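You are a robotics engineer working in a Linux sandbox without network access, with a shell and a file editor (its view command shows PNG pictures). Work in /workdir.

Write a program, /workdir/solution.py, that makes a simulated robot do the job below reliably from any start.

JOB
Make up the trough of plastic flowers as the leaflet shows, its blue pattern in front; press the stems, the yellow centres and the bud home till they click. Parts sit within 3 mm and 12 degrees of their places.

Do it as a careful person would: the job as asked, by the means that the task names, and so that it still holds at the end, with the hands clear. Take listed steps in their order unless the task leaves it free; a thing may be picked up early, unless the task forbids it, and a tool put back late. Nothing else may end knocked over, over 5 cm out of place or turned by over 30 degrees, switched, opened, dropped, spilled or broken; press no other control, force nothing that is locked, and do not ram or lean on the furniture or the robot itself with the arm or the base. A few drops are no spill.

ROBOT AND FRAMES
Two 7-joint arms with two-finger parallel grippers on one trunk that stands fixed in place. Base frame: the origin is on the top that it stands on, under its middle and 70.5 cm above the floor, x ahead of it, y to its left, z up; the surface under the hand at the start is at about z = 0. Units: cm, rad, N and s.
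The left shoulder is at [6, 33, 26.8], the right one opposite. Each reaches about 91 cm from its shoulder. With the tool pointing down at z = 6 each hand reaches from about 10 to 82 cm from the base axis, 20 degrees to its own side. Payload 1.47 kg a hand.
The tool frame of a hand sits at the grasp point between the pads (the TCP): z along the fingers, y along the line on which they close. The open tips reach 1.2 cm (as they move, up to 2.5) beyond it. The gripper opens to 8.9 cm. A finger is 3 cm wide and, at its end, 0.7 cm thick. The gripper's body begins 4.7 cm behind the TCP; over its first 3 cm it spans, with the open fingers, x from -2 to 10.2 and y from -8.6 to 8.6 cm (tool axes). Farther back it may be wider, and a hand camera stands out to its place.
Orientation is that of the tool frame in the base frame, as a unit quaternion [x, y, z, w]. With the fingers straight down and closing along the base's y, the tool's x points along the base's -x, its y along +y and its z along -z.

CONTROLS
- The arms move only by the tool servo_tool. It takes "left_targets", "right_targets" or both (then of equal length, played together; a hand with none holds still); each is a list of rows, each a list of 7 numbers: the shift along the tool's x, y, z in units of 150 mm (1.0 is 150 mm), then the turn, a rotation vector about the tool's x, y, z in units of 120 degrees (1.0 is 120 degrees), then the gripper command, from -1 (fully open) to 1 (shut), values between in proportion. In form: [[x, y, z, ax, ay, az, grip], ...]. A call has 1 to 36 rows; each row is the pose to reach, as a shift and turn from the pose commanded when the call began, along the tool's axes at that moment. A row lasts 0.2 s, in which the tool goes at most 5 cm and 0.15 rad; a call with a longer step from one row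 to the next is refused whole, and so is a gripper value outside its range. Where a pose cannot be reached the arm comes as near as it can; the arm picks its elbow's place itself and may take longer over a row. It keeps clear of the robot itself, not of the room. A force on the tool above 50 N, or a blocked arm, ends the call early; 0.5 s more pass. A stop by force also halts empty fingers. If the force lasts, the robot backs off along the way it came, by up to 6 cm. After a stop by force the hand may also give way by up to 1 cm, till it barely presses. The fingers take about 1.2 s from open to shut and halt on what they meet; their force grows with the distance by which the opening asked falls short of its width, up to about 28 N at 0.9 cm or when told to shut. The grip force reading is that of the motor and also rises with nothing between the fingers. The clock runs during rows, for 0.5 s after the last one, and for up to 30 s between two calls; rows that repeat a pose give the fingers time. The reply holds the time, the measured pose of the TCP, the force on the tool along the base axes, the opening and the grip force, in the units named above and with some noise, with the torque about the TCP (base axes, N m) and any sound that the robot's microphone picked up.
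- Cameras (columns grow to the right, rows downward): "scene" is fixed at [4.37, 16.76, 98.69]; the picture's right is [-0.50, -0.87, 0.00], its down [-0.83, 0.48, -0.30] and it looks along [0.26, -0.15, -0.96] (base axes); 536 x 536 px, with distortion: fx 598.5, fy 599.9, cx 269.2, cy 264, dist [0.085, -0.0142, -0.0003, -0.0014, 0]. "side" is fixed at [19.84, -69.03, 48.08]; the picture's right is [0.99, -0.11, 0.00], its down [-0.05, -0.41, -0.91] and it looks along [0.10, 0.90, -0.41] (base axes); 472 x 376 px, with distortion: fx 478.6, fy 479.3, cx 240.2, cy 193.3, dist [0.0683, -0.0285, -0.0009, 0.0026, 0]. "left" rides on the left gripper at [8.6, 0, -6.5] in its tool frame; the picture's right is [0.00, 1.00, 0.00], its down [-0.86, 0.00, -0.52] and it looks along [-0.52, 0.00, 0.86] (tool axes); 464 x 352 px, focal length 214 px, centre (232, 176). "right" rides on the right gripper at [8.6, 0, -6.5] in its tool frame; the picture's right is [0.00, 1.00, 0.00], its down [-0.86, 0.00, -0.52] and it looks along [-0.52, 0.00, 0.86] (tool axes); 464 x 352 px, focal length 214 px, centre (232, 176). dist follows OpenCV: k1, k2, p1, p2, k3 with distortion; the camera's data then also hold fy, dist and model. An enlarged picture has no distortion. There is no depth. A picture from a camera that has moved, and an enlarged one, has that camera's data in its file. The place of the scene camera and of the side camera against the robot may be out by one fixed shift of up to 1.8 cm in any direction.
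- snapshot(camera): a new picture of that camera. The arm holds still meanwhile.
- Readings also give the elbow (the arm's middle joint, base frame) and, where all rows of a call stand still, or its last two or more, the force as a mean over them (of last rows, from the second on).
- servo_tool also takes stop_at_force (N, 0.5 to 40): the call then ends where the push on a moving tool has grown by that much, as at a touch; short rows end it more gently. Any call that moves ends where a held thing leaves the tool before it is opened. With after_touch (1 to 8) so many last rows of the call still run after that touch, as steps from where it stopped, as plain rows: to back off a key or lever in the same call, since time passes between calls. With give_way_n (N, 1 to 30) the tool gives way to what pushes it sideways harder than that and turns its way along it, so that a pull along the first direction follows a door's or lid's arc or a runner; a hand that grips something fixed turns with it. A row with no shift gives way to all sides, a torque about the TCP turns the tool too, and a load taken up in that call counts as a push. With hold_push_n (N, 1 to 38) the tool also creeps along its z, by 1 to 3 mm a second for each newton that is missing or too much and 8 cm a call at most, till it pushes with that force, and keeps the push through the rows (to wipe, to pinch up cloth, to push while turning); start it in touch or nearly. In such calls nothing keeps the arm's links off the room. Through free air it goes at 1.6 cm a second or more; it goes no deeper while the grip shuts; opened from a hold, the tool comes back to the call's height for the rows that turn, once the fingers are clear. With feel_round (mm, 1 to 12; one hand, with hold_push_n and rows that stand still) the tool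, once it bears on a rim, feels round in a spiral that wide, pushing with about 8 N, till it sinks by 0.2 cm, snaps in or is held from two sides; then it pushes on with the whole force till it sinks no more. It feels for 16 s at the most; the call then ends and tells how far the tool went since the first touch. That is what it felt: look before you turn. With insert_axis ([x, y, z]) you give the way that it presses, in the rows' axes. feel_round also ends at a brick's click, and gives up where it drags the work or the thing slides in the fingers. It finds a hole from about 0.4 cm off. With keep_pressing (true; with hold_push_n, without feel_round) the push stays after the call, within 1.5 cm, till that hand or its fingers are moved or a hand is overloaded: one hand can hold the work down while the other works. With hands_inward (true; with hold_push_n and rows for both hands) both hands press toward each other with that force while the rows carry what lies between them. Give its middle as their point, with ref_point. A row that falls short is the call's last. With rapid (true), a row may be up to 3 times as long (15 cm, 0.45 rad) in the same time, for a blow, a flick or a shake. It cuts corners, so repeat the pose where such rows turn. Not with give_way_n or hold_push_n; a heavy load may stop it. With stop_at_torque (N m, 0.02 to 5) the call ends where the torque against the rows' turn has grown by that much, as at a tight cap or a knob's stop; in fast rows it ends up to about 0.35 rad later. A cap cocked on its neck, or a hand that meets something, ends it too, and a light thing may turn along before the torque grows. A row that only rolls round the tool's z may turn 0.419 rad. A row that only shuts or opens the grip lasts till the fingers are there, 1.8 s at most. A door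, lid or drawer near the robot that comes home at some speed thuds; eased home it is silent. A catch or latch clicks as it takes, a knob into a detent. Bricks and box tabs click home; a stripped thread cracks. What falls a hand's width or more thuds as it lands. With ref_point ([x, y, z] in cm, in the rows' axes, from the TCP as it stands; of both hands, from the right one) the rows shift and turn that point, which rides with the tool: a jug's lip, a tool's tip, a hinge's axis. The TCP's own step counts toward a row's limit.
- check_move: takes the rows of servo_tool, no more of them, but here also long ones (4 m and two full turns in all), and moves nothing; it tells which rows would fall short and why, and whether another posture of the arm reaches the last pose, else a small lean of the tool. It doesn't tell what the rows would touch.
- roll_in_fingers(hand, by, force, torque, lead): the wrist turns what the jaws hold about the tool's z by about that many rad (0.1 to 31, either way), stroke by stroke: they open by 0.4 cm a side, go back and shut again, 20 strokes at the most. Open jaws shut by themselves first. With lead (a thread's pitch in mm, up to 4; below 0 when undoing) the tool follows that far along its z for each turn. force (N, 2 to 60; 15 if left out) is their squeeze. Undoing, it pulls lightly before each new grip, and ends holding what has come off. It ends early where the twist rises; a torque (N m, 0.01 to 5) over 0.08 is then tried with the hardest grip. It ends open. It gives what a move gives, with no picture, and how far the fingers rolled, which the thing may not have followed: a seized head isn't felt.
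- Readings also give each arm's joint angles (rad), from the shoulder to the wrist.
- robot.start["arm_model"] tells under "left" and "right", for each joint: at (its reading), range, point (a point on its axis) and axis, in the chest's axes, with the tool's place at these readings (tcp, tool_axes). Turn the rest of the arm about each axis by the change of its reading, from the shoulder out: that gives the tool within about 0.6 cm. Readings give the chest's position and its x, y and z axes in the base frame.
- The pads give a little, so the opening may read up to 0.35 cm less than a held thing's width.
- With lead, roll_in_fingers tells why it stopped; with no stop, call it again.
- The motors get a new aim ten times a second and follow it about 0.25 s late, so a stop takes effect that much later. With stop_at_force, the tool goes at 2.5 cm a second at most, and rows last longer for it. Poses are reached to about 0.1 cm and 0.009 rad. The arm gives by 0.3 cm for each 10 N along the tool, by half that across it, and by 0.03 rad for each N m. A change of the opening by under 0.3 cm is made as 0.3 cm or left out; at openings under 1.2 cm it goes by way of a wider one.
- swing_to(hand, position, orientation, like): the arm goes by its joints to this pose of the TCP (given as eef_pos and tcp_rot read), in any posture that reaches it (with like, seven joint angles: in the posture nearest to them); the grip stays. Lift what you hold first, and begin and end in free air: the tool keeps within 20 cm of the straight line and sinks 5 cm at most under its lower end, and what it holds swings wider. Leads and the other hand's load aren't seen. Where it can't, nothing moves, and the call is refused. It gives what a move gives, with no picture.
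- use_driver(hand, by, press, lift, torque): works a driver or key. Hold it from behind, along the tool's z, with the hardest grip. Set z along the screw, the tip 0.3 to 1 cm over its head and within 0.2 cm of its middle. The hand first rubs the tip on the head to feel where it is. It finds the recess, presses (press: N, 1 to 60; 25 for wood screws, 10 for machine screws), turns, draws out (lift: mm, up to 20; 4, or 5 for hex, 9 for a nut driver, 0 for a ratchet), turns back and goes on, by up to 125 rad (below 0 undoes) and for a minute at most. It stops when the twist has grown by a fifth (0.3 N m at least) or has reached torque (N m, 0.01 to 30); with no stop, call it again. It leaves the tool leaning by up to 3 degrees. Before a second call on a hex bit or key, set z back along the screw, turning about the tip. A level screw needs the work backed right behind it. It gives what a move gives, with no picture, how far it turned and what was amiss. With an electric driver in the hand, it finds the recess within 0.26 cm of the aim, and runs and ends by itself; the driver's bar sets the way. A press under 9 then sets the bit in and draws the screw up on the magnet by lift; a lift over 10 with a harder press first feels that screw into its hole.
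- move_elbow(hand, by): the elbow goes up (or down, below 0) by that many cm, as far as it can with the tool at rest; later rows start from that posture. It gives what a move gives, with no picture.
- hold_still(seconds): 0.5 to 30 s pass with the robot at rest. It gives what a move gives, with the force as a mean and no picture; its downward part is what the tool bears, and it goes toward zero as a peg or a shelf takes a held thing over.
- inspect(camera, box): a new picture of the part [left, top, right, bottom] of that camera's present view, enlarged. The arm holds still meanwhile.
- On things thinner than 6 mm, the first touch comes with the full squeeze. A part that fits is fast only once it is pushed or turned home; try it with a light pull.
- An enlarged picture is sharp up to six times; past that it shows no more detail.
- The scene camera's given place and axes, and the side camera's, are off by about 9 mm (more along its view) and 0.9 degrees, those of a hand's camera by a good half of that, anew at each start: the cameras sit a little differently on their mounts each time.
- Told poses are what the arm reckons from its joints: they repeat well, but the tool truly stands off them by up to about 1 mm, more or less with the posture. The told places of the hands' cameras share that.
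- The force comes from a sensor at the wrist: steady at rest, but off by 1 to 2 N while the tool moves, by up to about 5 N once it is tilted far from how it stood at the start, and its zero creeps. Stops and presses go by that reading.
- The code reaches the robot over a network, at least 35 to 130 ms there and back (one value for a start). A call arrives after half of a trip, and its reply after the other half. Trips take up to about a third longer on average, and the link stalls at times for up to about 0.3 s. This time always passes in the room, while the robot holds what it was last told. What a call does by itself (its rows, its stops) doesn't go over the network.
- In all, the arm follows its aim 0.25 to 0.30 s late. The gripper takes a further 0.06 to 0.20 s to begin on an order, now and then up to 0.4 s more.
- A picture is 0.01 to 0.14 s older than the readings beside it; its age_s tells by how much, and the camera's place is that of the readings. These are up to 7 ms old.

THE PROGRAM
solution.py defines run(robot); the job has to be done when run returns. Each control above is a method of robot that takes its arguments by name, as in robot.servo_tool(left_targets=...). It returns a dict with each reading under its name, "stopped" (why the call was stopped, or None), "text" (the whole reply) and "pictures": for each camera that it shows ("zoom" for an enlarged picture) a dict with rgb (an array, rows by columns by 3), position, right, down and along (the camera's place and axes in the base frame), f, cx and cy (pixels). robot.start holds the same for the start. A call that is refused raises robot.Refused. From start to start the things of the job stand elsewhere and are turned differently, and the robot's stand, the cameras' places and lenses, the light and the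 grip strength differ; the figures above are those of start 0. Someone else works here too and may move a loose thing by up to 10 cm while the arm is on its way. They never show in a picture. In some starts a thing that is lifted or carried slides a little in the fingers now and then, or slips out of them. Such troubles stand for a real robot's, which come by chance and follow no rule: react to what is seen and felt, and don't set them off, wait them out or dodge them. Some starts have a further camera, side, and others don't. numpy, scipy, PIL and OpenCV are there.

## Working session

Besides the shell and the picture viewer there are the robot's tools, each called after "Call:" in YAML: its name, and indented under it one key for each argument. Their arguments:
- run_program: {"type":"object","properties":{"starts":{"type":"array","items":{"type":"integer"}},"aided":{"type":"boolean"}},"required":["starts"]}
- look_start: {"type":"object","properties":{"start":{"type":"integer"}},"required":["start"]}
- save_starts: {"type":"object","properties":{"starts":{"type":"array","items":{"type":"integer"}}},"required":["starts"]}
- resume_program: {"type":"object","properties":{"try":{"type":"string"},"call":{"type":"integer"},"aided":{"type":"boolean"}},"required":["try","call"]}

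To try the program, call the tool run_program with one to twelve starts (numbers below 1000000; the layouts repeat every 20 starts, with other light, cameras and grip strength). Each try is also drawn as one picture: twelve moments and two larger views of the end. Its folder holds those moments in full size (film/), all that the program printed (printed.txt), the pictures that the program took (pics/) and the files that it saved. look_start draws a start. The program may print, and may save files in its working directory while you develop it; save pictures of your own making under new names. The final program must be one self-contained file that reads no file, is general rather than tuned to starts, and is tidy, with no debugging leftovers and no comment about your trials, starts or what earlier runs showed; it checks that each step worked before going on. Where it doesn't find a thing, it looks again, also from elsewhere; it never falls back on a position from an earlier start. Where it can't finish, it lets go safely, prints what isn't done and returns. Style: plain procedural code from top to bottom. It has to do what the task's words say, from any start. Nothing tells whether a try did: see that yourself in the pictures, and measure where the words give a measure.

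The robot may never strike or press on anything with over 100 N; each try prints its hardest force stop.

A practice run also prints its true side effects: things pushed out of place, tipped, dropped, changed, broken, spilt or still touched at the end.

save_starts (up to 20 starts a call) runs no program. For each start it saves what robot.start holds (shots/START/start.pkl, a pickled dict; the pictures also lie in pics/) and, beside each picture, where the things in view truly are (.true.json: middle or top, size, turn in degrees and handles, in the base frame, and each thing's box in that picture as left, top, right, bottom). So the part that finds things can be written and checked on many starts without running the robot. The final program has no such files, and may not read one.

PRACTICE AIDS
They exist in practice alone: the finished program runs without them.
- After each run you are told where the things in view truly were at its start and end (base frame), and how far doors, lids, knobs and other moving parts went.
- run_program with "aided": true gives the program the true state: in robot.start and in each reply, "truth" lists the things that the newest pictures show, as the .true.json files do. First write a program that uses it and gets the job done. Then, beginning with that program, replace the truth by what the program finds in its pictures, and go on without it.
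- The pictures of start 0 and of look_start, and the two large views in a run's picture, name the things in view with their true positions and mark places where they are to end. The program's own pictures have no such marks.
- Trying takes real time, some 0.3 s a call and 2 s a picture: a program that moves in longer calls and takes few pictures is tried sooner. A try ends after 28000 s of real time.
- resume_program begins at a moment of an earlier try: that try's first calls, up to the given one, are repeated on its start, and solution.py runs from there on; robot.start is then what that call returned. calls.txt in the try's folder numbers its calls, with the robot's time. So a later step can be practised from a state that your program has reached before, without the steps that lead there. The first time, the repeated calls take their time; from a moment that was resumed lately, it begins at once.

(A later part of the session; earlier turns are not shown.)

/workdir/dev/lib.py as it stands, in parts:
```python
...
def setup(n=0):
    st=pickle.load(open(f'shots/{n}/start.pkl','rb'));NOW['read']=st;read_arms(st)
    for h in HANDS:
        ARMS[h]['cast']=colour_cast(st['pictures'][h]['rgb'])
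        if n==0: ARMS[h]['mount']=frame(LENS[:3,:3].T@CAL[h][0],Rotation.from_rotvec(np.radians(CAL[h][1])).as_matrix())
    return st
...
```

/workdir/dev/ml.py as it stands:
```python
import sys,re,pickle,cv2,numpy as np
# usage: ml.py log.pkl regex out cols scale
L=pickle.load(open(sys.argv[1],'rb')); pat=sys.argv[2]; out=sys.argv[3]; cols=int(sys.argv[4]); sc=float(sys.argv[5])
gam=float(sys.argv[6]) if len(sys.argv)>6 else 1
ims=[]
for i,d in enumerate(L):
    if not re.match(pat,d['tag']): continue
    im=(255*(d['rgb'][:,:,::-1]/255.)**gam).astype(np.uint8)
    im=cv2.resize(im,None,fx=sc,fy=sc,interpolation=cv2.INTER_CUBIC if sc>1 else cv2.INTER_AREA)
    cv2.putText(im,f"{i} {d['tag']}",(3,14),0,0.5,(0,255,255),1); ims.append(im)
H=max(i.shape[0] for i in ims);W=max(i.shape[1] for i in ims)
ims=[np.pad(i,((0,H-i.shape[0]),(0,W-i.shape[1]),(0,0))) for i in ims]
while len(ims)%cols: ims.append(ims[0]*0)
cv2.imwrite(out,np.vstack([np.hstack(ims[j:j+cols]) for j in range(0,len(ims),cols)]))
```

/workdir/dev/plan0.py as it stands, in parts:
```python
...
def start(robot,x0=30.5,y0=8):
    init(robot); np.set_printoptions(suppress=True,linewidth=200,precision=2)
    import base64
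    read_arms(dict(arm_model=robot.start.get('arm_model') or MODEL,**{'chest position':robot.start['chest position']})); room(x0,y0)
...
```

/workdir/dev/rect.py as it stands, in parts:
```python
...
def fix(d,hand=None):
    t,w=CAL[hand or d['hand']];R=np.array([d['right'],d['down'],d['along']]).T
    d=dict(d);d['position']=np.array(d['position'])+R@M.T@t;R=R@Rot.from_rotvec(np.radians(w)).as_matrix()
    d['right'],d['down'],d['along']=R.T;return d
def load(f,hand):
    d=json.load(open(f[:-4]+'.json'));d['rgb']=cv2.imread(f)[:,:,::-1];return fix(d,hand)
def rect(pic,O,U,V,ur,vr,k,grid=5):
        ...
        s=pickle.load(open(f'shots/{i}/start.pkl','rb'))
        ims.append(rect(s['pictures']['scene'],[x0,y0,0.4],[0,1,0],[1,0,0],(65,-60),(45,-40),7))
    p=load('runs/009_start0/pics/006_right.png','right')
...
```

View /workdir/dev/v.png

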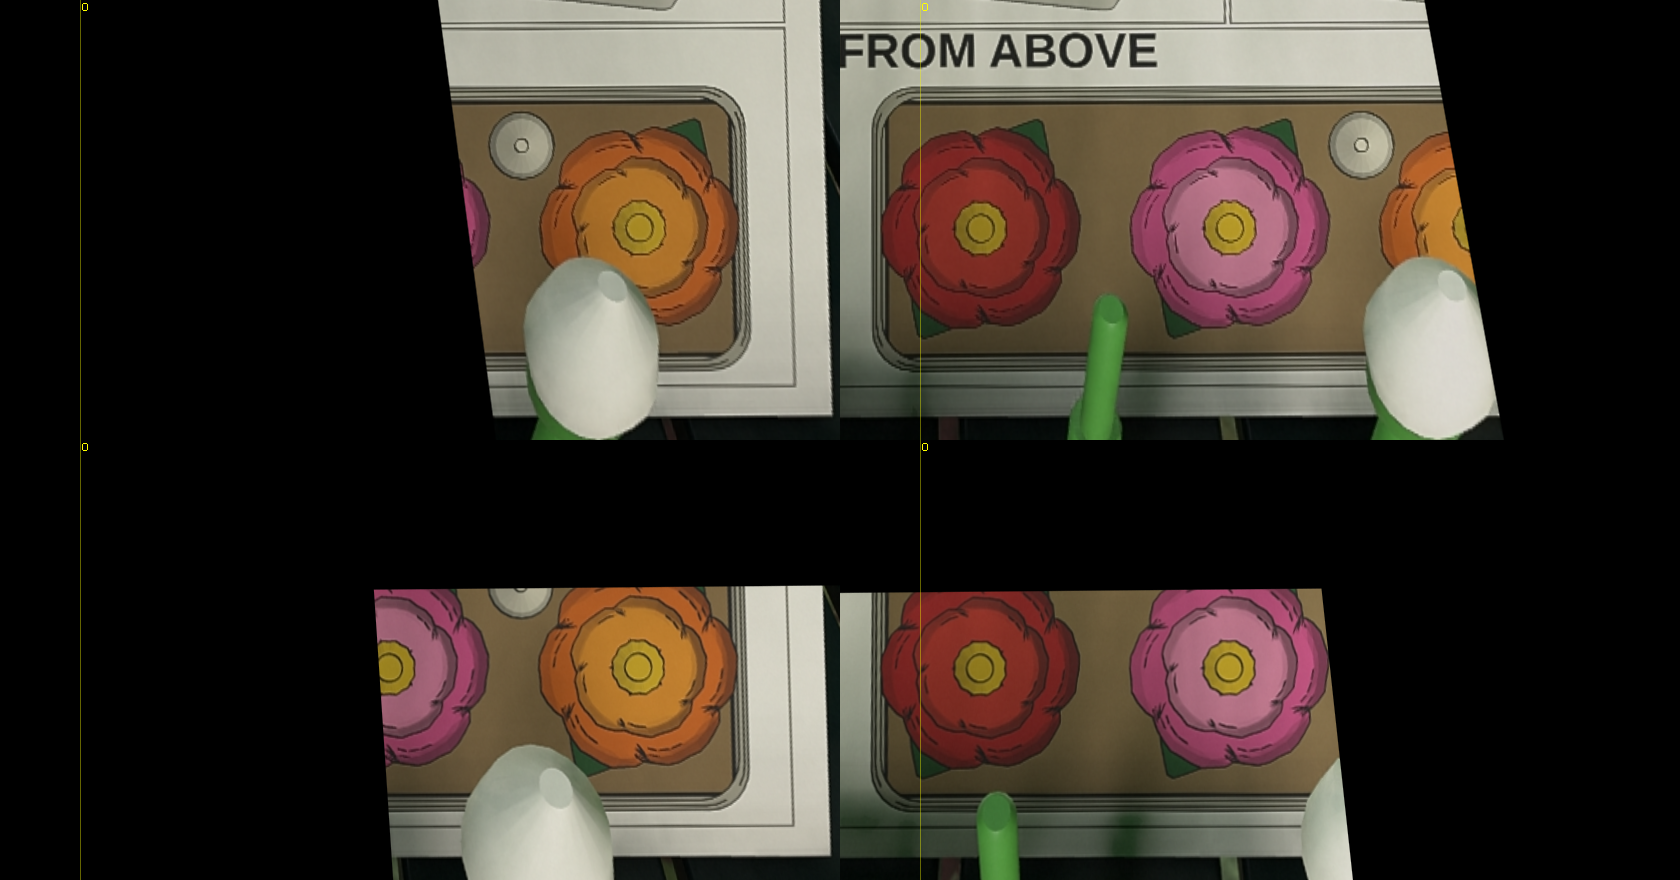

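```bash
cd /workdir; cat > /tmp/a.py <<'E'
import sys;sys.path.insert(0,'dev')
from rect import *
import numpy as np,cv2,glob
ims=[]
for n in range(20):
    s=pickle.load(open(f'shots/{n}/start.pkl','rb'))
    T={}
    for f in glob.glob(f'shots/{n}/pics/*.true.json'):
        j=json.load(open(f))
        for t in (j if isinstance(j,list) else j.get('things',[])): T[t['name']]=t
    st=[t for k,t in T.items() if 'stem' in k or 'bud' in k]
    key=[k for k in st[0] if k in('middle','top','position')][0]
    off={'long':-2.5,'short':2.5,'medium':7.5}
    t=st[0];o=[v for k,v in off.items() if k in t['name']] or [-7.5]
    bx,by=t[key][0]-13.5,t[key][1]-o[0]
    a=np.radians(27);row=[]
    for c in('scene','side'):
        if c in s['pictures']: row.append(rect(s['pictures'][c],[bx+19,by,0],[0,1,0],[np.sin(a),0,np.cos(a)],(20,-20),(16,-1),5,1000))
        else: row.append(row[0]*0)
    im=np.hstack(row);cv2.putText(im,f'{n} {bx:.1f} {by:.1f}',(3,14),0,0.5,(0,0,255),1);ims.append(im)
cv2.imwrite('dev/v.png',np.vstack([np.hstack(ims[j:j+4]) for j in range(0,20,4)]))
print(json.dumps(t))
E
python /tmp/a.py
```

```text
Traceback (most recent call last):
  File "/tmp/a.py", line 12, in <module>
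    key=[k for k in st[0] if k in('middle','top','position')][0]
        ~~~~~~~~~~~~~~~~~~~~~~~~~~~~~~~~~~~~~~~~~~~~~~~~~~~~~^^^
IndexError: list index out of range
```

View /workdir/dev/v.png

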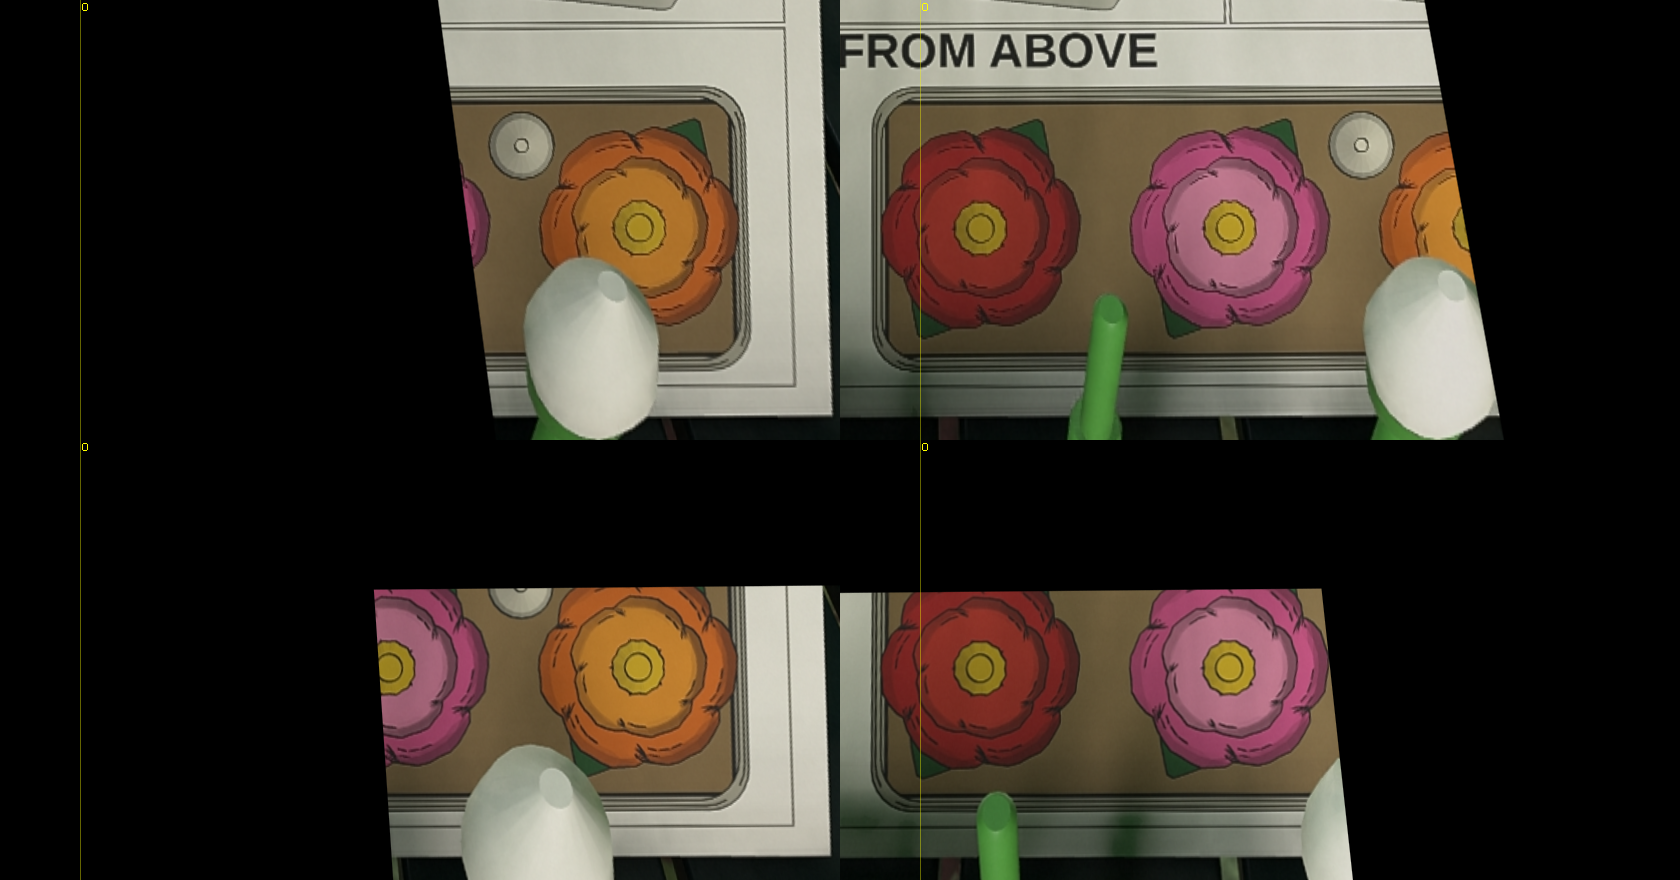

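```bash
cd /workdir; ls shots/0/pics; head -c 900 shots/0/pics/000_scene.true.json; echo; cat dev/tr.py; python dev/tr.py | head -60
```

```text
000_left.json
000_left.png
000_left.true.json
000_right.json
000_right.png
000_right.true.json
000_scene.json
000_scene.png
000_scene.true.json
000_side.json
000_side.png
000_side.true.json
{"time_s": 0.0, "things": [{"name": "white flower trough", "centre": [30.5, 8.0, 4.2], "size": [21.5, 8.2, 6.8], "yaw": -90.0, "tilt": 0, "foot_top_z": [0.8, 7.6], "box": [163, 232, 303, 345]}, {"name": "leaf pair", "centre": [26.8, 32.0, 1.7], "size": [7.2, 2.3, 1.7], "yaw": -34.0, "tilt": 0, "foot_top_z": [0.8, 2.5], "box": [104, 365, 123, 412]}, {"name": "green calyx", "centre": [17.7, 18.4, 0.6], "size": [3.1, 3.1, 1.2], "yaw": -109.0, "tilt": 0, "foot_top_z": [0.0, 1.2], "box": [208, 383, 230, 405]}, {"name": "large red petal cup", "centre": [19.7, -15.1, 2.0], "size": [6.0, 5.7, 2.3], "yaw": 63.0, "tilt": 0, "foot_top_z": [0.8, 3.1], "box": [371, 259, 407, 294]}, {"name": "small red petal cup", "centre": [17.5, -5.8, 1.1], "size": [4.1, 3.9, 1.9], "yaw": -162.0, "tilt": 16, "foot_top_z": [-0.5, 2.7], "box": [336, 306, 360, 331]}, {"name": "leaf pair", "centre": [33.5, 30.5, 1.7], "
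import json,glob
for i in range(20):
    d={}
    for f in glob.glob(f'shots/{i}/pics/*.true.json'):
        for t in json.load(open(f))['things']:
            d[(t['name'],tuple(t['centre']))]=t
    tr=[t for t in d.values() if 'trough' in t['name']][0]
    print('==',i,len(d))
    print('; '.join(f"{t['name'].replace(' petal cup','').replace('flower ','')} {t['centre']} y{t['yaw']:.0f}"+(f" T{t['tilt']}" if t['tilt'] else '') for k,t in sorted(d.items())))
== 0 16
green calyx [17.7, 18.4, 0.6] y-109; green calyx [38.6, 14.6, 1.4] y44; green calyx [44.1, 20.6, 1.4] y-63; large orange [43.4, -17.5, 2.0] y9; large pink [33.5, -14.8, 2.0] y-90; large red [19.7, -15.1, 2.0] y63; leaf pair [26.8, 32.0, 1.7] y-34; leaf pair [33.5, 30.5, 1.7] y-90; leaf pair [42.5, 30.5, 1.7] y-90; long green stem [44.0, 5.5, 9.7] y0; short green stem [44.0, 10.5, 6.7] y0; small orange [44.3, -4.6, 1.8] y23; small pink [36.1, -8.1, 1.8] y-5; small red [17.5, -5.8, 1.1] y-162 T16; white trough [30.5, 8.0, 4.2] y-90; yellow centre [16.3, 27.9, 0.8] y-163 T90
== 1 16
green calyx [29.0, 35.6, 1.4] y-172; green calyx [38.6, 30.3, 1.4] y-101; green calyx [44.5, 33.0, 1.4] y-90; large orange [42.5, -4.8, 2.0] y-90; large pink [30.5, -5.4, 2.0] y-4; large red [19.1, -7.0, 2.0] y88; leaf pair [23.2, 41.5, 1.7] y87; leaf pair [33.5, 40.5, 1.7] y-90; leaf pair [42.5, 40.5, 1.7] y-90; long green stem [44.0, 15.5, 9.7] y0; short green stem [44.0, 20.5, 6.7] y0; small orange [44.5, 2.8, 1.8] y-90; small pink [39.2, 13.2, 1.8] y83; small red [17.5, 6.2, 1.1] y43 T16; white trough [30.5, 18.0, 4.2] y-90; yellow centre [16.8, 36.7, 0.8] y-177 T90
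== 2 16
green calyx [18.2, 29.9, 0.6] y165; green calyx [39.5, 27.5, 1.4] y81; green calyx [44.4, 30.0, 1.4] y-5; large orange [42.5, -4.8, 2.0] y-90; large pink [33.5, -4.8, 2.0] y-90; large red [24.5, -4.8, 2.0] y-90; leaf pair [18.1, 39.7, 0.9] y-178 T6; leaf pair [33.5, 40.5, 1.7] y-90; leaf pair [42.5, 40.5, 1.7] y-90; long green stem [44.0, 15.5, 9.7] y0; short green stem [44.0, 20.5, 6.7] y0; small orange [44.5, 2.8, 1.8] y-90; small pink [34.2, 2.5, 1.8] y11; small red [19.2, 5.5, 1.8] y-123; white trough [30.5, 18.0, 4.2] y-90; yellow centre [23.3, 10.7, 1.6] y-134 T90
== 3 16
green calyx [26.5, 28.0, 1.4] y-90; green calyx [39.1, 22.1, 1.4] y100; green calyx [44.5, 28.0, 1.4] y-90; large orange [42.5, -9.8, 2.0] y-90; large pink [35.3, -9.9, 2.0] y-93; large red [17.5, -9.5, 1.3] y40 T18; leaf pair [25.6, 37.8, 1.7] y-4; leaf pair [33.5, 35.5, 1.7] y-90; leaf pair [42.5, 35.5, 1.7] y-90; long green stem [44.0, 10.5, 9.7] y0; short green stem [44.0, 15.5, 6.7] y0; small orange [44.5, -2.2, 1.8] y-90; small pink [35.5, -2.2, 1.8] y-90; small red [21.6, 2.1, 1.8] y-70; white trough [30.5, 13.0, 4.2] y-90; yellow centre [26.6, 32.3, 1.6] y-134 T90
== 4 16
green calyx [15.9, 30.6, 1.4] y174; green calyx [33.2, 43.9, 1.4] y87; green calyx [39.5, 38.0, 1.4] y-90; large orange [37.5, 0.2, 2.0] y-90; large pink [28.5, 0.2, 2.0] y-90; large red [14.9, 0.6, 2.0] y5; leaf pair [19.5, 45.5, 1.7] y-90; leaf pair [28.5, 45.5, 1.7] y-90; leaf pair [37.5, 45.5, 1.7] y-90; long green stem [39.0, 20.5, 9.7] y0; short green stem [39.0, 25.5, 6.7] y0; small orange [39.5, 7.8, 1.8] y-90; small pink [33.9, 8.5, 1.8] y-76; small red [23.6, 7.6, 1.8] y-130; white trough [25.5, 23.0, 4.2] y-90; yellow centre [16.8, 35.8, 1.6] y-124 T90
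== 5 16
green calyx [16.3, 17.1, 1.4] y-73; green calyx [32.9, -1.0, 1.4] y104; green calyx [39.5, 23.0, 1.4] y-90; large orange [37.5, -14.8, 2.0] y-90; large pink [28.5, -14.8, 2.0] y-90; large red [19.7, -16.3, 2.0] y-69; leaf pair [19.5, 30.5, 1.7] y-90; leaf pair [28.5, 30.5, 1.7] y-90; leaf pair [37.5, 30.5, 1.7] y-90; long green stem [39.0, 5.5, 9.7] y0; short green stem [39.0, 10.5, 6.7] y0; small orange [39.5, -7.2, 1.8] y-90; small pink [30.5, -7.2, 1.8] y-90; small red [24.5, -7.7, 1.8] y77; white trough [25.5, 8.0, 4.2] y-90; yellow centre [22.7, 21.9, 1.6] y-145 T87
== 6 16
green calyx [26.5, 33.0, 1.4] y-90; green calyx [39.2, 28.9, 1.4] y26; green calyx [44.5, 33.0, 1.4] y-90; large orange [42.5, -4.8, 2.0] y-90; large pink [33.5, -4.8, 2.0] y-90; large red [20.0, -6.8, 2.0] y-77; leaf pair [21.0, 41.6, 1.7] y83; leaf pair [33.5, 40.5, 1.7] y-90; leaf pair [42.5, 40.5, 1.7] y-90; long green stem [44.0, 15.5, 9.7] y0; short green stem [44.0, 20.5, 6.7] y0; small orange [44.5, 2.8, 1.8] y-90; small pink [33.0, 3.1, 1.8] y-94; small red [21.3, 19.7, 1.8] y151; white trough [30.5, 18.0, 4.2] y-90; yellow centre [26.5, 38.1, 1.6] y169 T90
== 7 16
green calyx [17.8, 23.6, 0.6] y-107; green calyx [37.8, 29.7, 1.4] y-6; green calyx [44.5, 28.0, 1.4] y-90; large orange [42.5, -9.8, 2.0] y-90; large pink [33.5, -9.8, 2.0] y-90; large red [24.5, -9.8, 2.0] y-90; leaf pair [24.5, 35.5, 1.7] y-90; leaf pair [33.5, 35.5, 1.7] y-90; leaf pair [42.5, 35.5, 1.7] y-90; long green stem [44.0, 10.5, 9.7] y0; short green stem [44.0, 15.5, 6.7] y0; small orange [44.5, -2.2, 1.8] y-90; small pink [35.5, -2.2, 1.8] y-90; small red [23.8, -1.2, 1.8] y-85; white trough [30.5, 13.0, 4.2] y-90; yellow centre [27.9, 31.9, 1.6] y-133 T90
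== 8 16
green calyx [17.7, 17.4, 0.6] y-71; green calyx [39.0, 17.2, 1.4] y-137; green calyx [45.6, 25.4, 1.4] y71; large orange [42.5, -9.8, 2.0] y-90; large pink [33.5, -9.8, 2.0] y-90; large red [24.5, -9.8, 2.0] y-90; leaf pair [27.0, 35.3, 1.7] y9; leaf pair [33.5, 35.5, 1.7] y-90; leaf pair [42.5, 35.5, 1.7] y-90; long green stem [44.0, 10.5, 9.7] y0; short green stem [44.0, 15.5, 6.7] y0; small orange [44.5, -2.2, 1.8] y-90; small pink [35.5, -2.2, 1.8] y-90; small red [21.2, 0.9, 1.8] y167; white trough [30.5, 13.0, 4.2] y-90; yellow centre [23.9, 7.7, 1.6] y95 T87
== 9 16
green calyx [18.1, 5.5, 0.9] y120 T35; green calyx [39.6, 2.0, 1.4] y56; green calyx [44.5, 23.0, 1.4] y-90; large orange [42.5, -14.8, 2.0] y-90; large pink [33.5, -14.8, 2.0] y-90; large red [18.0, -16.1, 1.5] y36 T23; leaf pair [24.5, 30.5, 1.7] y-90; leaf pair [33.5, 30.5, 1.7] y-90; leaf pair [42.5, 30.5, 1.7] y-90; long green stem [44.0, 5.5, 9.7] y0; short green stem [44.0, 10.5, 6.7] y0; small orange [44.5, -5.6, 1.8] y-13; small pink [35.5, -7.2, 1.8] y-90; small red [18.3, -4.0, 1.5] y-65 T33; white trough [30.5, 8.0, 4.2] y-90; yellow centre [25.4, 24.5, 1.6] y122 T90
== 10 16
green calyx [26.5, 28.0, 1.4] y-90; green calyx [39.9, 10.1, 1.4] y124; green calyx [44.5, 28.0, 1.4] y-90; large orange [42.5, -9.8, 2.0] y-90; large pink [33.5, -9.8, 2.0] y-90; large red [24.5, -9.8, 2.0] y-90; leaf pair [17.7, 36.2, 0.9] y-29 T1; leaf pair [24.5, 35.5, 1.7] y-90; leaf pair [42.5, 35.5, 1.7] y-90; long green stem [44.0, 10.5, 9.7] y0; short green stem [44.0, 15.5, 6.7] y0; small orange [44.5, -2.2, 1.8] y-90; small pink [38.9, -1.7, 1.8] y-168; small red [31.2, -2.8, 1.8] y-47; white trough [30.5, 13.0, 4.2] y-90; yellow centre [18.0, 11.9, 0.8] y92 T90
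== 11 16
green calyx [29.2, 23.4, 1.4] y-120; green calyx [40.0, 6.9, 1.4] y-93; green calyx [46.0, 30.1, 1.4] y-66; large orange [41.9, -17.4, 2.0] y-86; large pink [33.5, -14.8, 2.0] y-90; large red [24.5, -14.8, 2.0] y-90; leaf pair [24.5, 30.5, 1.7] y-90; leaf pair [33.5, 30.5, 1.7] y-90; leaf pair [41.4, 31.1, 1.7] y90; long green stem [44.0, 5.5, 9.7] y0; short green stem [44.0, 10.5, 6.7] y0; small orange [45.0, -5.0, 1.8] y55; small pink [35.5, -7.2, 1.8] y-90; small red [20.8, 18.2, 1.8] y77; white trough [30.5, 8.0, 4.2] y-90; yellow centre [20.1, -6.9, 1.6] y-100 T90
== 12 16
green calyx [18.2, 17.5, 0.9] y-155 T38; green calyx [37.2, 27.4, 1.4] y-139; green calyx [44.5, 28.0, 1.4] y-90; large orange [42.5, -9.8, 2.0] y-90; large pink [31.1, -10.2, 2.0] y117; large red [21.1, -9.7, 2.0] y-22; leaf pair [25.6, 36.5, 1.7] y-67; leaf pair [33.5, 35.5, 1.7] y-90; leaf pair [42.5, 35.5, 1.7] y-90; long green stem [44.0, 10.5, 9.7] y0; short green stem [44.0, 15.5, 6.7] y0; small orange [44.5, -2.2, 1.8] y-90; small pink [39.1, 12.3, 1.8] y-103; small red [20.3, -2.4, 1.8] y89; white trough [30.5, 13.0, 4.2] y-90; yellow centre [23.5, 4.6, 1.6] y-140 T90
== 13 16
green calyx [20.3, 26.8, 1.4] y56; green calyx [37.0, 29.0, 1.4] y42; green calyx [44.5, 28.0, 1.4] y-90; large orange [42.5, -9.8, 2.0] y-90; large pink [29.5, -10.8, 2.0] y-123; large red [19.6, -9.5, 2.0] y-105; leaf pair [20.5, 36.4, 1.7] y-156; leaf pair [30.0, 35.7, 1.7] y139; leaf pair [42.5, 35.5, 1.7] y-90; long green stem [44.0, 10.5, 9.7] y0; short green stem [44.0, 15.5, 6.7] y0; small orange [44.5, -2.2, 1.8] y-90; small pink [38.5, 14.4, 1.8] y-166; small red [21.2, 7.7, 1.8] y-175; white trough [30.5, 13.0, 4.2] y-90; yellow centre [23.0, 20.6, 1.6] y-175 T87
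== 14 16
green calyx [18.0, 23.0, 1.0] y-169 T49; green calyx [38.8, 16.7, 1.4] y164; green calyx [44.5, 28.0, 1.4] y-90; large orange [43.6, -11.9, 2.0] y-122; large pink [33.5, -9.8, 2.0] y-90; large red [24.5, -9.8, 2.0] y-90; leaf pair [16.8, 35.0, 1.0] y-80 T76; leaf pair [33.5, 35.5, 1.7] y-90; leaf pair [42.5, 35.5, 1.7] y-90; long green stem [44.0, 10.5, 9.7] y0; short green stem [44.0, 15.5, 6.7] y0; small orange [44.5, -2.2, 1.8] y-90; small pink [38.1, -2.1, 1.8] y149; small red [22.7, 3.5, 1.8] y177; white trough [30.5, 13.0, 4.2] y-90; yellow centre [21.5, -2.0, 1.6] y-133 T90
== 15 16
green calyx [13.1, 22.0, 0.6] y38; green calyx [28.9, 23.4, 1.4] y-173; green calyx [39.5, 23.0, 1.4] y-90; large orange [37.5, -14.8, 2.0] y-90; large pink [28.5, -14.8, 2.0] y-90; large red [15.1, -16.0, 2.0] y87; leaf pair [21.1, 30.3, 1.7] y22; leaf pair [28.5, 30.5, 1.7] y-90; leaf pair [37.5, 30.5, 1.7] y-90; long green stem [39.0, 5.5, 9.7] y0; short green stem [39.0, 10.5, 6.7] y0; small orange [39.5, -7.2, 1.8] y-90; small pink [32.9, -4.2, 1.8] y12; small red [24.4, -7.7, 1.8] y142; white trough [19.9, 10.7, 4.2] y-177; yellow centre [23.9, 24.3, 1.6] y-171 T90
== 16 16
green calyx [23.0, 22.7, 1.4] y112; green calyx [38.2, 26.0, 1.4] y110; green calyx [45.2, 26.5, 1.4] y35; large orange [42.7, -11.9, 2.0] y-41; large pink [33.5, -9.8, 2.0] y-90; large red [24.5, -9.8, 2.0] y-90; leaf pair [21.3, 36.1, 1.7] y82; leaf pair [33.5, 35.5, 1.7] y-90; leaf pair [42.5, 35.5, 1.7] y-90; long green stem [44.0, 10.5, 9.7] y0; short green stem [44.0, 15.5, 6.7] y0; small orange [45.7, -2.9, 1.8] y-173; small pink [38.0, 10.8, 1.8] y93; small red [19.2, 3.1, 1.8] y106; white trough [30.5, 13.0, 4.2] y-90; yellow centre [19.4, -4.3, 1.6] y81 T85
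== 17 16
green calyx [19.3, 29.8, 1.4] y62; green calyx [34.1, 28.4, 1.4] y153; green calyx [44.5, 28.0, 1.4] y-90; large orange [49.2, -13.0, 1.5] y5 T21; large pink [32.7, -10.7, 2.0] y11; large red [24.5, -9.8, 2.0] y-90; leaf pair [27.8, 36.6, 1.7] y125; leaf pair [33.5, 35.5, 1.7] y-90; leaf pair [42.5, 35.5, 1.7] y-90; long green stem [44.0, 10.5, 9.7] y0; short green stem [44.0, 15.5, 6.7] y0; small orange [44.5, -2.2, 1.8] y-90; small pink [32.9, -2.7, 1.8] y-33; small red [25.4, -2.9, 1.8] y106; white trough [30.5, 13.0, 4.2] y-90; yellow centre [25.6, 26.4, 1.6] y121 T90
== 18 16
green calyx [29.6, 43.4, 1.4] y90; green calyx [33.2, 37.8, 1.4] y133; green calyx [45.7, 34.8, 1.4] y77; large orange [42.5, 0.2, 2.0] y-90; large pink [33.5, 0.2, 2.0] y-90; large red [24.5, 0.2, 2.0] y-90; leaf pair [17.5, 46.2, 0.9] y25; leaf pair [33.5, 45.5, 1.7] y-90; leaf pair [39.6, 46.3, 1.7] y132; long green stem [44.0, 20.5, 9.7] y0; short green stem [44.0, 25.5, 6.7] y0; small orange [44.5, 7.8, 1.8] y-90; small pink [35.5, 7.8, 1.8] y-90; small red [17.5, 33.9, 1.1] y-148 T18; white trough [30.5, 23.0, 4.2] y-90; yellow centre [20.2, 41.1, 1.6] y-106 T90
== 19 16
green calyx [23.5, 10.0, 1.4] y5; green calyx [39.3, 5.1, 1.4] y-94; green calyx [44.5, 23.0, 1.4] y-90; large orange [46.1, -17.6, 2.0] y87; large pink [33.5, -14.8, 2.0] y-90; large red [24.5, -14.8, 2.0] y-90; leaf pair [21.3, 30.2, 1.7] y-113; leaf pair [29.8, 30.0, 1.7] y-28; leaf pair [42.5, 30.5, 1.7] y-90; long green stem [44.0, 5.5, 9.7] y0; short green stem [44.0, 10.5, 6.7] y0; small orange [45.5, -10.7, 1.8] y-164; small pink [39.1, -0.8, 1.8] y-166; small red [18.1, 0.6, 1.4] y-143 T28; white trough [30.5, 8.0, 4.2] y-90; yellow centre [19.4, -7.6, 1.6] y-102 T90
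```

```bash
cd /workdir; cat > /tmp/a.py <<'E'
import sys;sys.path.insert(0,'dev')
from rect import *
import numpy as np,cv2,glob
ims=[]
for n in range(20):
    s=pickle.load(open(f'shots/{n}/start.pkl','rb'))
    T={}
    for f in glob.glob(f'shots/{n}/pics/*.true.json'):
        for t in json.load(open(f))['things']: T[t['name']]=t
    t=T['long green stem']['centre'];bx,by=t[0]-13.5,t[1]+2.5
    a=np.radians(27);row=[]
    for c in('scene','side'):
        if c in s['pictures']: row.append(rect(s['pictures'][c],[bx+19,by,0],[0,1,0],[np.sin(a),0,np.cos(a)],(20,-20),(26,-1),5,1000))
        else: row.append(row[0]*0)
    im=np.hstack(row);cv2.putText(im,f'{n} {bx:.1f} {by:.1f}',(3,14),0,0.5,(0,0,255),1);ims.append(im)
cv2.imwrite('dev/v.png',np.vstack([np.hstack(ims[j:j+4]) for j in range(0,20,4)]))
E
python /tmp/a.py
```

```text
(no output)
```

View /workdir/dev/v.png

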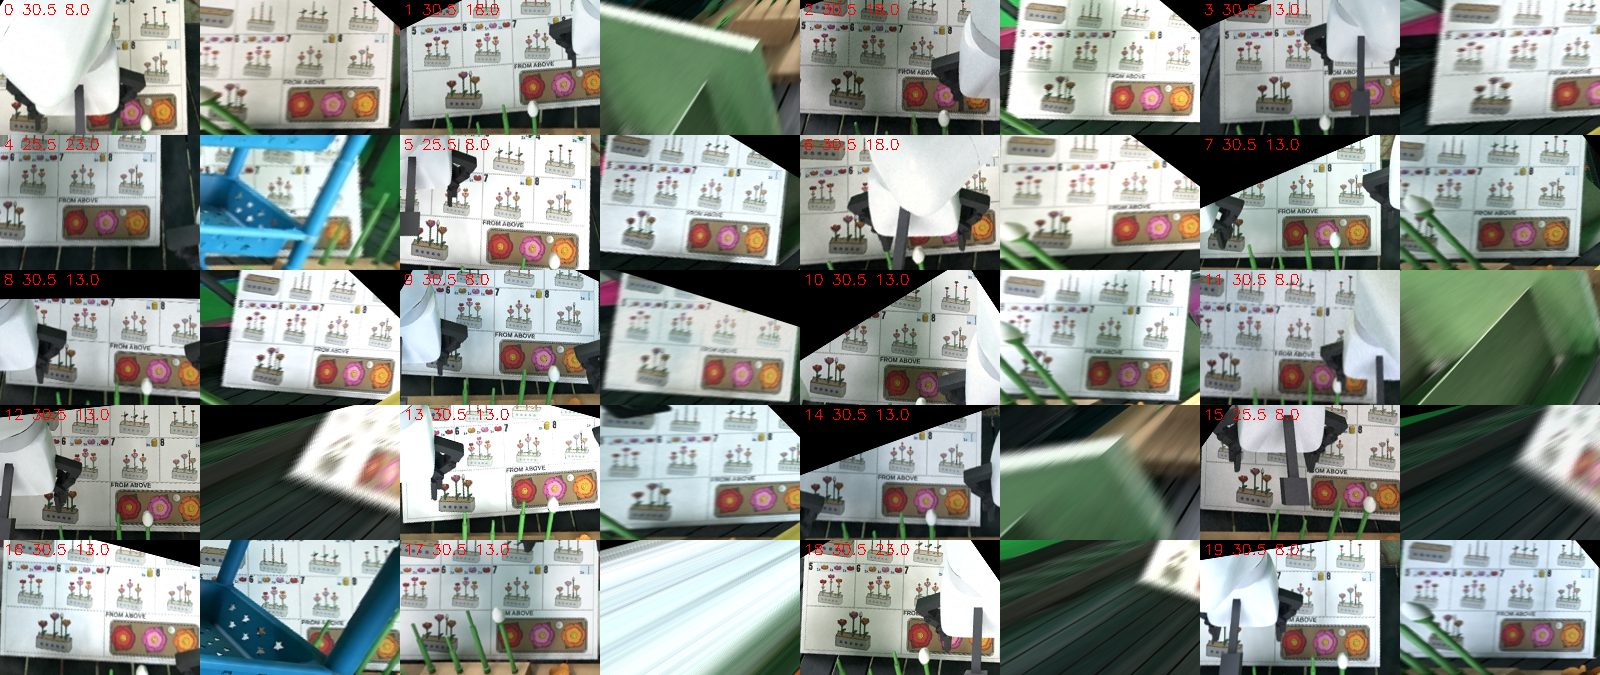

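```bash
cd /workdir; python - <<'E'
import pickle
L=pickle.load(open('runs/008_start0/log.pkl','rb'))
for i,d in enumerate(L):
    if i>=78: print(i,d['tag'],d['hand'],round(d['f']),d['read'][d['hand']+'_finger_gap'])
E
python dev/ml.py runs/008_start0/log.pkl 'fing|gap|f' dev/v.png 5 0.75 0.6; cat dev/ba.py
```

```text
78 cal2 right 3415 8.87
79 cal3 right 3415 8.87
80 hand180_8.9 right 1174 8.87
81 handall180_8.9 right 381 8.87
82 own8.9 left 214 8.87
83 hand180_4 right 1174 8.87
84 own4 left 214 4.0
85 hand180_1.5 right 1174 8.87
86 own1.5 left 214 1.48
87 hand180_0 right 1174 8.87
88 handall180_0 right 381 8.87
89 own0 left 214 0.0
90 hand90_8.9 right 1174 8.87
91 handall90_8.9 right 381 8.87
92 hand90_4 right 1174 8.87
93 hand90_1.5 right 1174 8.87
94 hand90_0 right 1174 8.87
95 handall90_0 right 381 8.87
96 hand135_8.9 right 1174 8.87
97 handall135_8.9 right 381 8.87
98 hand135_4 right 1174 8.87
99 hand135_1.5 right 1174 8.87
100 hand135_0 right 1174 8.87
101 handall135_0 right 381 8.87
import pickle,numpy as np,cv2
from scipy.spatial.transform import Rotation as Rot
from scipy.optimize import least_squares
from scipy import ndimage as ni
np.set_printoptions(precision=3,suppress=True,linewidth=200)
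L=pickle.load(open('runs/008_start0/log.pkl','rb'))
obs=[]
for d in L:
    if d['tag'] not in('cal0','cal1','cal2','cal3'): continue
    g=cv2.GaussianBlur(d['rgb'][:,:,0].astype(np.float32),(0,0),1.5)
    bg=np.median(g); m=ni.binary_fill_holes(g<0.62*bg)
    lab,n=ni.label(m); best=None
    for k in range(1,n+1):
        c=max(cv2.findContours((lab==k).astype(np.uint8),0,1)[0],key=len)
        if len(c)<200: continue
        e=cv2.fitEllipse(c)
        if abs(np.pi*e[1][0]*e[1][1]/4/(lab==k).sum()-1)<0.04 and c.min()>0 and c[:,0,0].max()<463 and c[:,0,1].max()<351: best=e
    if best is None: print('miss',d['tag']); continue
    obs.append((d,int(d['tag'][3]),np.array(best[0])+0.5,best[1]))
a=np.radians(31.15);s,c=np.sin(a),np.cos(a)
M=np.array([[0,1,0],[-c,0,-s],[-s,0,c]]).T
def frame(d,mode):
    Rc=np.array([d['right'],d['down'],d['along']]).T
    if mode=='cam': return d['position'],Rc
    h=d['hand'];r=d['read'];R=Rot.from_quat(r[h+'_tcp_rot']).as_matrix()
    if mode=='tcp': return r[h+'_eef_pos']+R@[8.63,0,-6.52],R@M
    if mode=='mix': return r[h+'_eef_pos']+Rc@M.T@[8.63,0,-6.52],Rc
for hands in (['left'],['right'],['left','right']):
  for mode in('cam','tcp','mix'):
    O=[o for o in obs if o[0]['hand'] in hands]
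    def res(x):
        out=[]
        for d,k,u,_ in O:
            j=12+6*hands.index(d['hand'])
            p,R=frame(d,mode); p=p+R@x[j:j+3]; R=R@Rot.from_rotvec(x[j+3:j+6]).as_matrix()
            q=R.T@(x[3*k:3*k+3]-p)
            out+=list((q[:2]/q[2]-(u-[d['cx'],d['cy']])/d['f'])*q[2]*10)
        return np.array(out)
    x0=np.r_[np.ravel([[30.5,15.5,7],[30.5,8,7],[30.5,0.5,7],[33,4.3,7]]),np.zeros(6*len(hands))]
    r=least_squares(res,x0)
    print(hands,mode,'rms mm',np.sqrt(np.mean(r.fun**2)).round(3),r.x[:12]);
    for j in range(len(hands)): print('   ',M@r.x[12+6*j:15+6*j],np.degrees(r.x[15+6*j:18+6*j]))
    if mode=='cam' and len(hands)==2: print(r.fun.reshape(-1,2)[:].T); np.save('dev/cal0.npy',r.x)
print([round(o[3][1]/o[0]['f']*((np.array([30.5,8,7])-o[0]['position'])@o[0]['along']),3) for o in obs if o[1]==1])Traceback (most recent call last):
  File "/workdir/dev/ml.py", line 11, in <module>
    H=max(i.shape[0] for i in ims);W=max(i.shape[1] for i in ims)
ValueError: max() iterable argument is empty
```

View /workdir/dev/v.png

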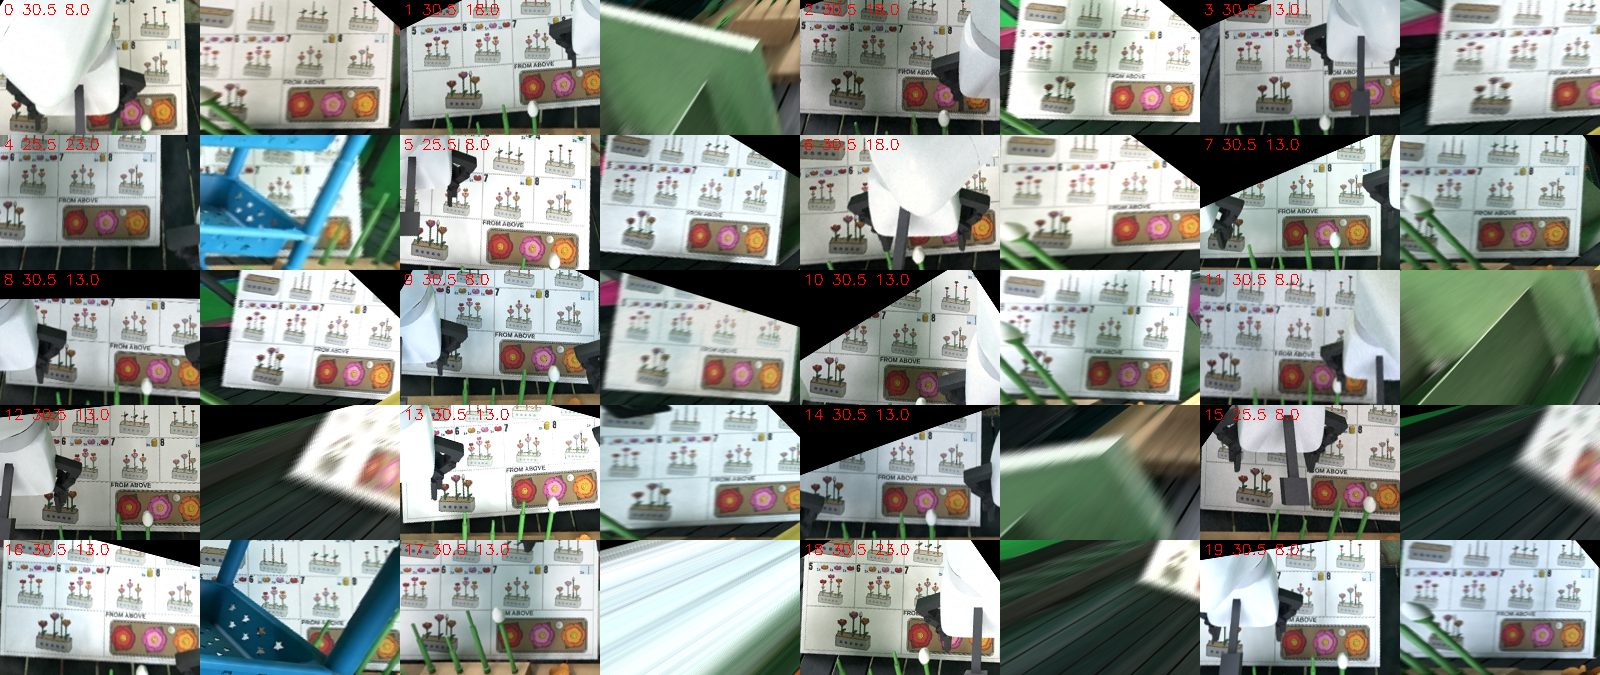

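```bash
cd /workdir; python dev/ml.py runs/008_start0/log.pkl 'own|hand(180|90)_' dev/v.png 4 0.95 0.6; python dev/ba.py
```

```text
miss cal3
miss cal3
['left'] cam rms mm 0.104 [30.564 15.338  7.05  30.539  7.814  7.072 30.517  0.292  7.089 32.937  3.791  7.09 ]
    [-0.137  0.599 -0.192] [-0.289  0.195 -0.317]
['left'] tcp rms mm 0.155 [30.554 15.433  6.885 30.553  7.933  6.904 30.553  0.431  6.93  32.954  3.93   6.917]
    [-0.179  0.368  0.016] [-0.284  0.587 -0.356]
['left'] mix rms mm 0.133 [30.556 15.401  6.919 30.555  7.885  6.935 30.555  0.368  6.954 32.961  3.876  6.96 ]
    [-0.094  0.567 -0.048] [-0.402  0.253 -0.485]
['right'] cam rms mm 0.12 [30.563 15.574  6.975 30.564  8.069  6.971 30.565  0.568  6.976 32.963  4.068  6.995]
    [-0.548  0.447  0.88 ] [-0.203 -0.086 -0.054]
['right'] tcp rms mm 0.131 [30.54  15.551  7.016 30.533  8.038  7.001 30.526  0.522  6.99  32.937  4.026  6.976]
    [-0.477  0.334  0.9  ] [-0.291  0.086  0.056]
['right'] mix rms mm 0.095 [30.554 15.507  6.952 30.555  7.997  6.955 30.556  0.488  6.963 32.958  3.993  6.966]
    [-0.517  0.302  0.951] [-0.248  0.145  0.015]
['left', 'right'] cam rms mm 0.808 [30.571 15.453  7.01  30.561  7.942  7.018 30.552  0.431  7.024 32.953  3.934  7.064]
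    [-0.395  0.139 -0.165] [ 0.104  0.886 -0.156]
    [-0.833  0.834  0.582] [ 0.426 -0.674 -0.227]
[[ 1.475  1.701  1.628  1.565  0.593  0.691  0.882  0.777 -0.1   -0.066 -0.289 -0.049 -0.821 -0.48  -0.636 -0.456 -0.967 -0.673 -0.781 -0.761 -1.362 -0.815 -0.661  0.077  0.079  0.026  0.053 -0.209
  -0.156 -0.12  -0.144 -1.881 -1.763 -1.278 -1.604 -1.383 -1.099 -0.803 -1.119  0.554  0.133  0.033 -0.002  1.231  0.591  0.499  0.378  1.116  0.697  0.816  0.815  0.97   0.894  1.213  0.14   0.037
  -0.072 -0.038  0.195  0.21   0.223  0.297]
 [ 0.113  0.254  0.305  0.441  1.22   1.08   0.987  1.25   1.131  0.849  1.011  1.005 -0.559 -0.69  -0.713 -0.53   0.207 -0.127 -0.477 -0.253  0.972  0.355 -0.219 -1.555 -1.297 -1.11  -1.133 -0.99
  -0.72  -0.314 -0.493  0.392  0.3    0.048  0.292  0.611  0.544  0.537  0.885  1.304  0.867  0.971  1.043 -0.348 -0.175 -0.073  0.    -0.902 -0.494 -0.093 -0.219 -0.141  0.464  1.014 -0.816 -1.004
  -1.12  -0.907 -0.35  -0.772 -0.964 -0.896]]
['left', 'right'] tcp rms mm 0.371 [30.55  15.491  6.956 30.546  7.984  6.954 30.543  0.476  6.958 32.946  3.978  6.958]
    [-0.285  0.235 -0.086] [-0.085  0.776 -0.268]
    [-0.59   0.545  0.883] [-0.076 -0.241 -0.075]
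['left', 'right'] mix rms mm 0.369 [30.558 15.453  6.937 30.559  7.94   6.945 30.56   0.428  6.955 32.96   3.936  6.974]
    [-0.205  0.386 -0.072] [-0.23   0.522 -0.398]
    [-0.644  0.497  0.85 ] [ 0.029 -0.153 -0.097]
[np.float64(1.578), np.float64(1.578), np.float64(1.599), np.float64(1.585), np.float64(1.577), np.float64(1.56), np.float64(1.575), np.float64(1.575), np.float64(1.621), np.float64(1.622), np.float64(1.646), np.float64(1.636), np.float64(1.624), np.float64(1.602), np.float64(1.616), np.float64(1.606)]
```

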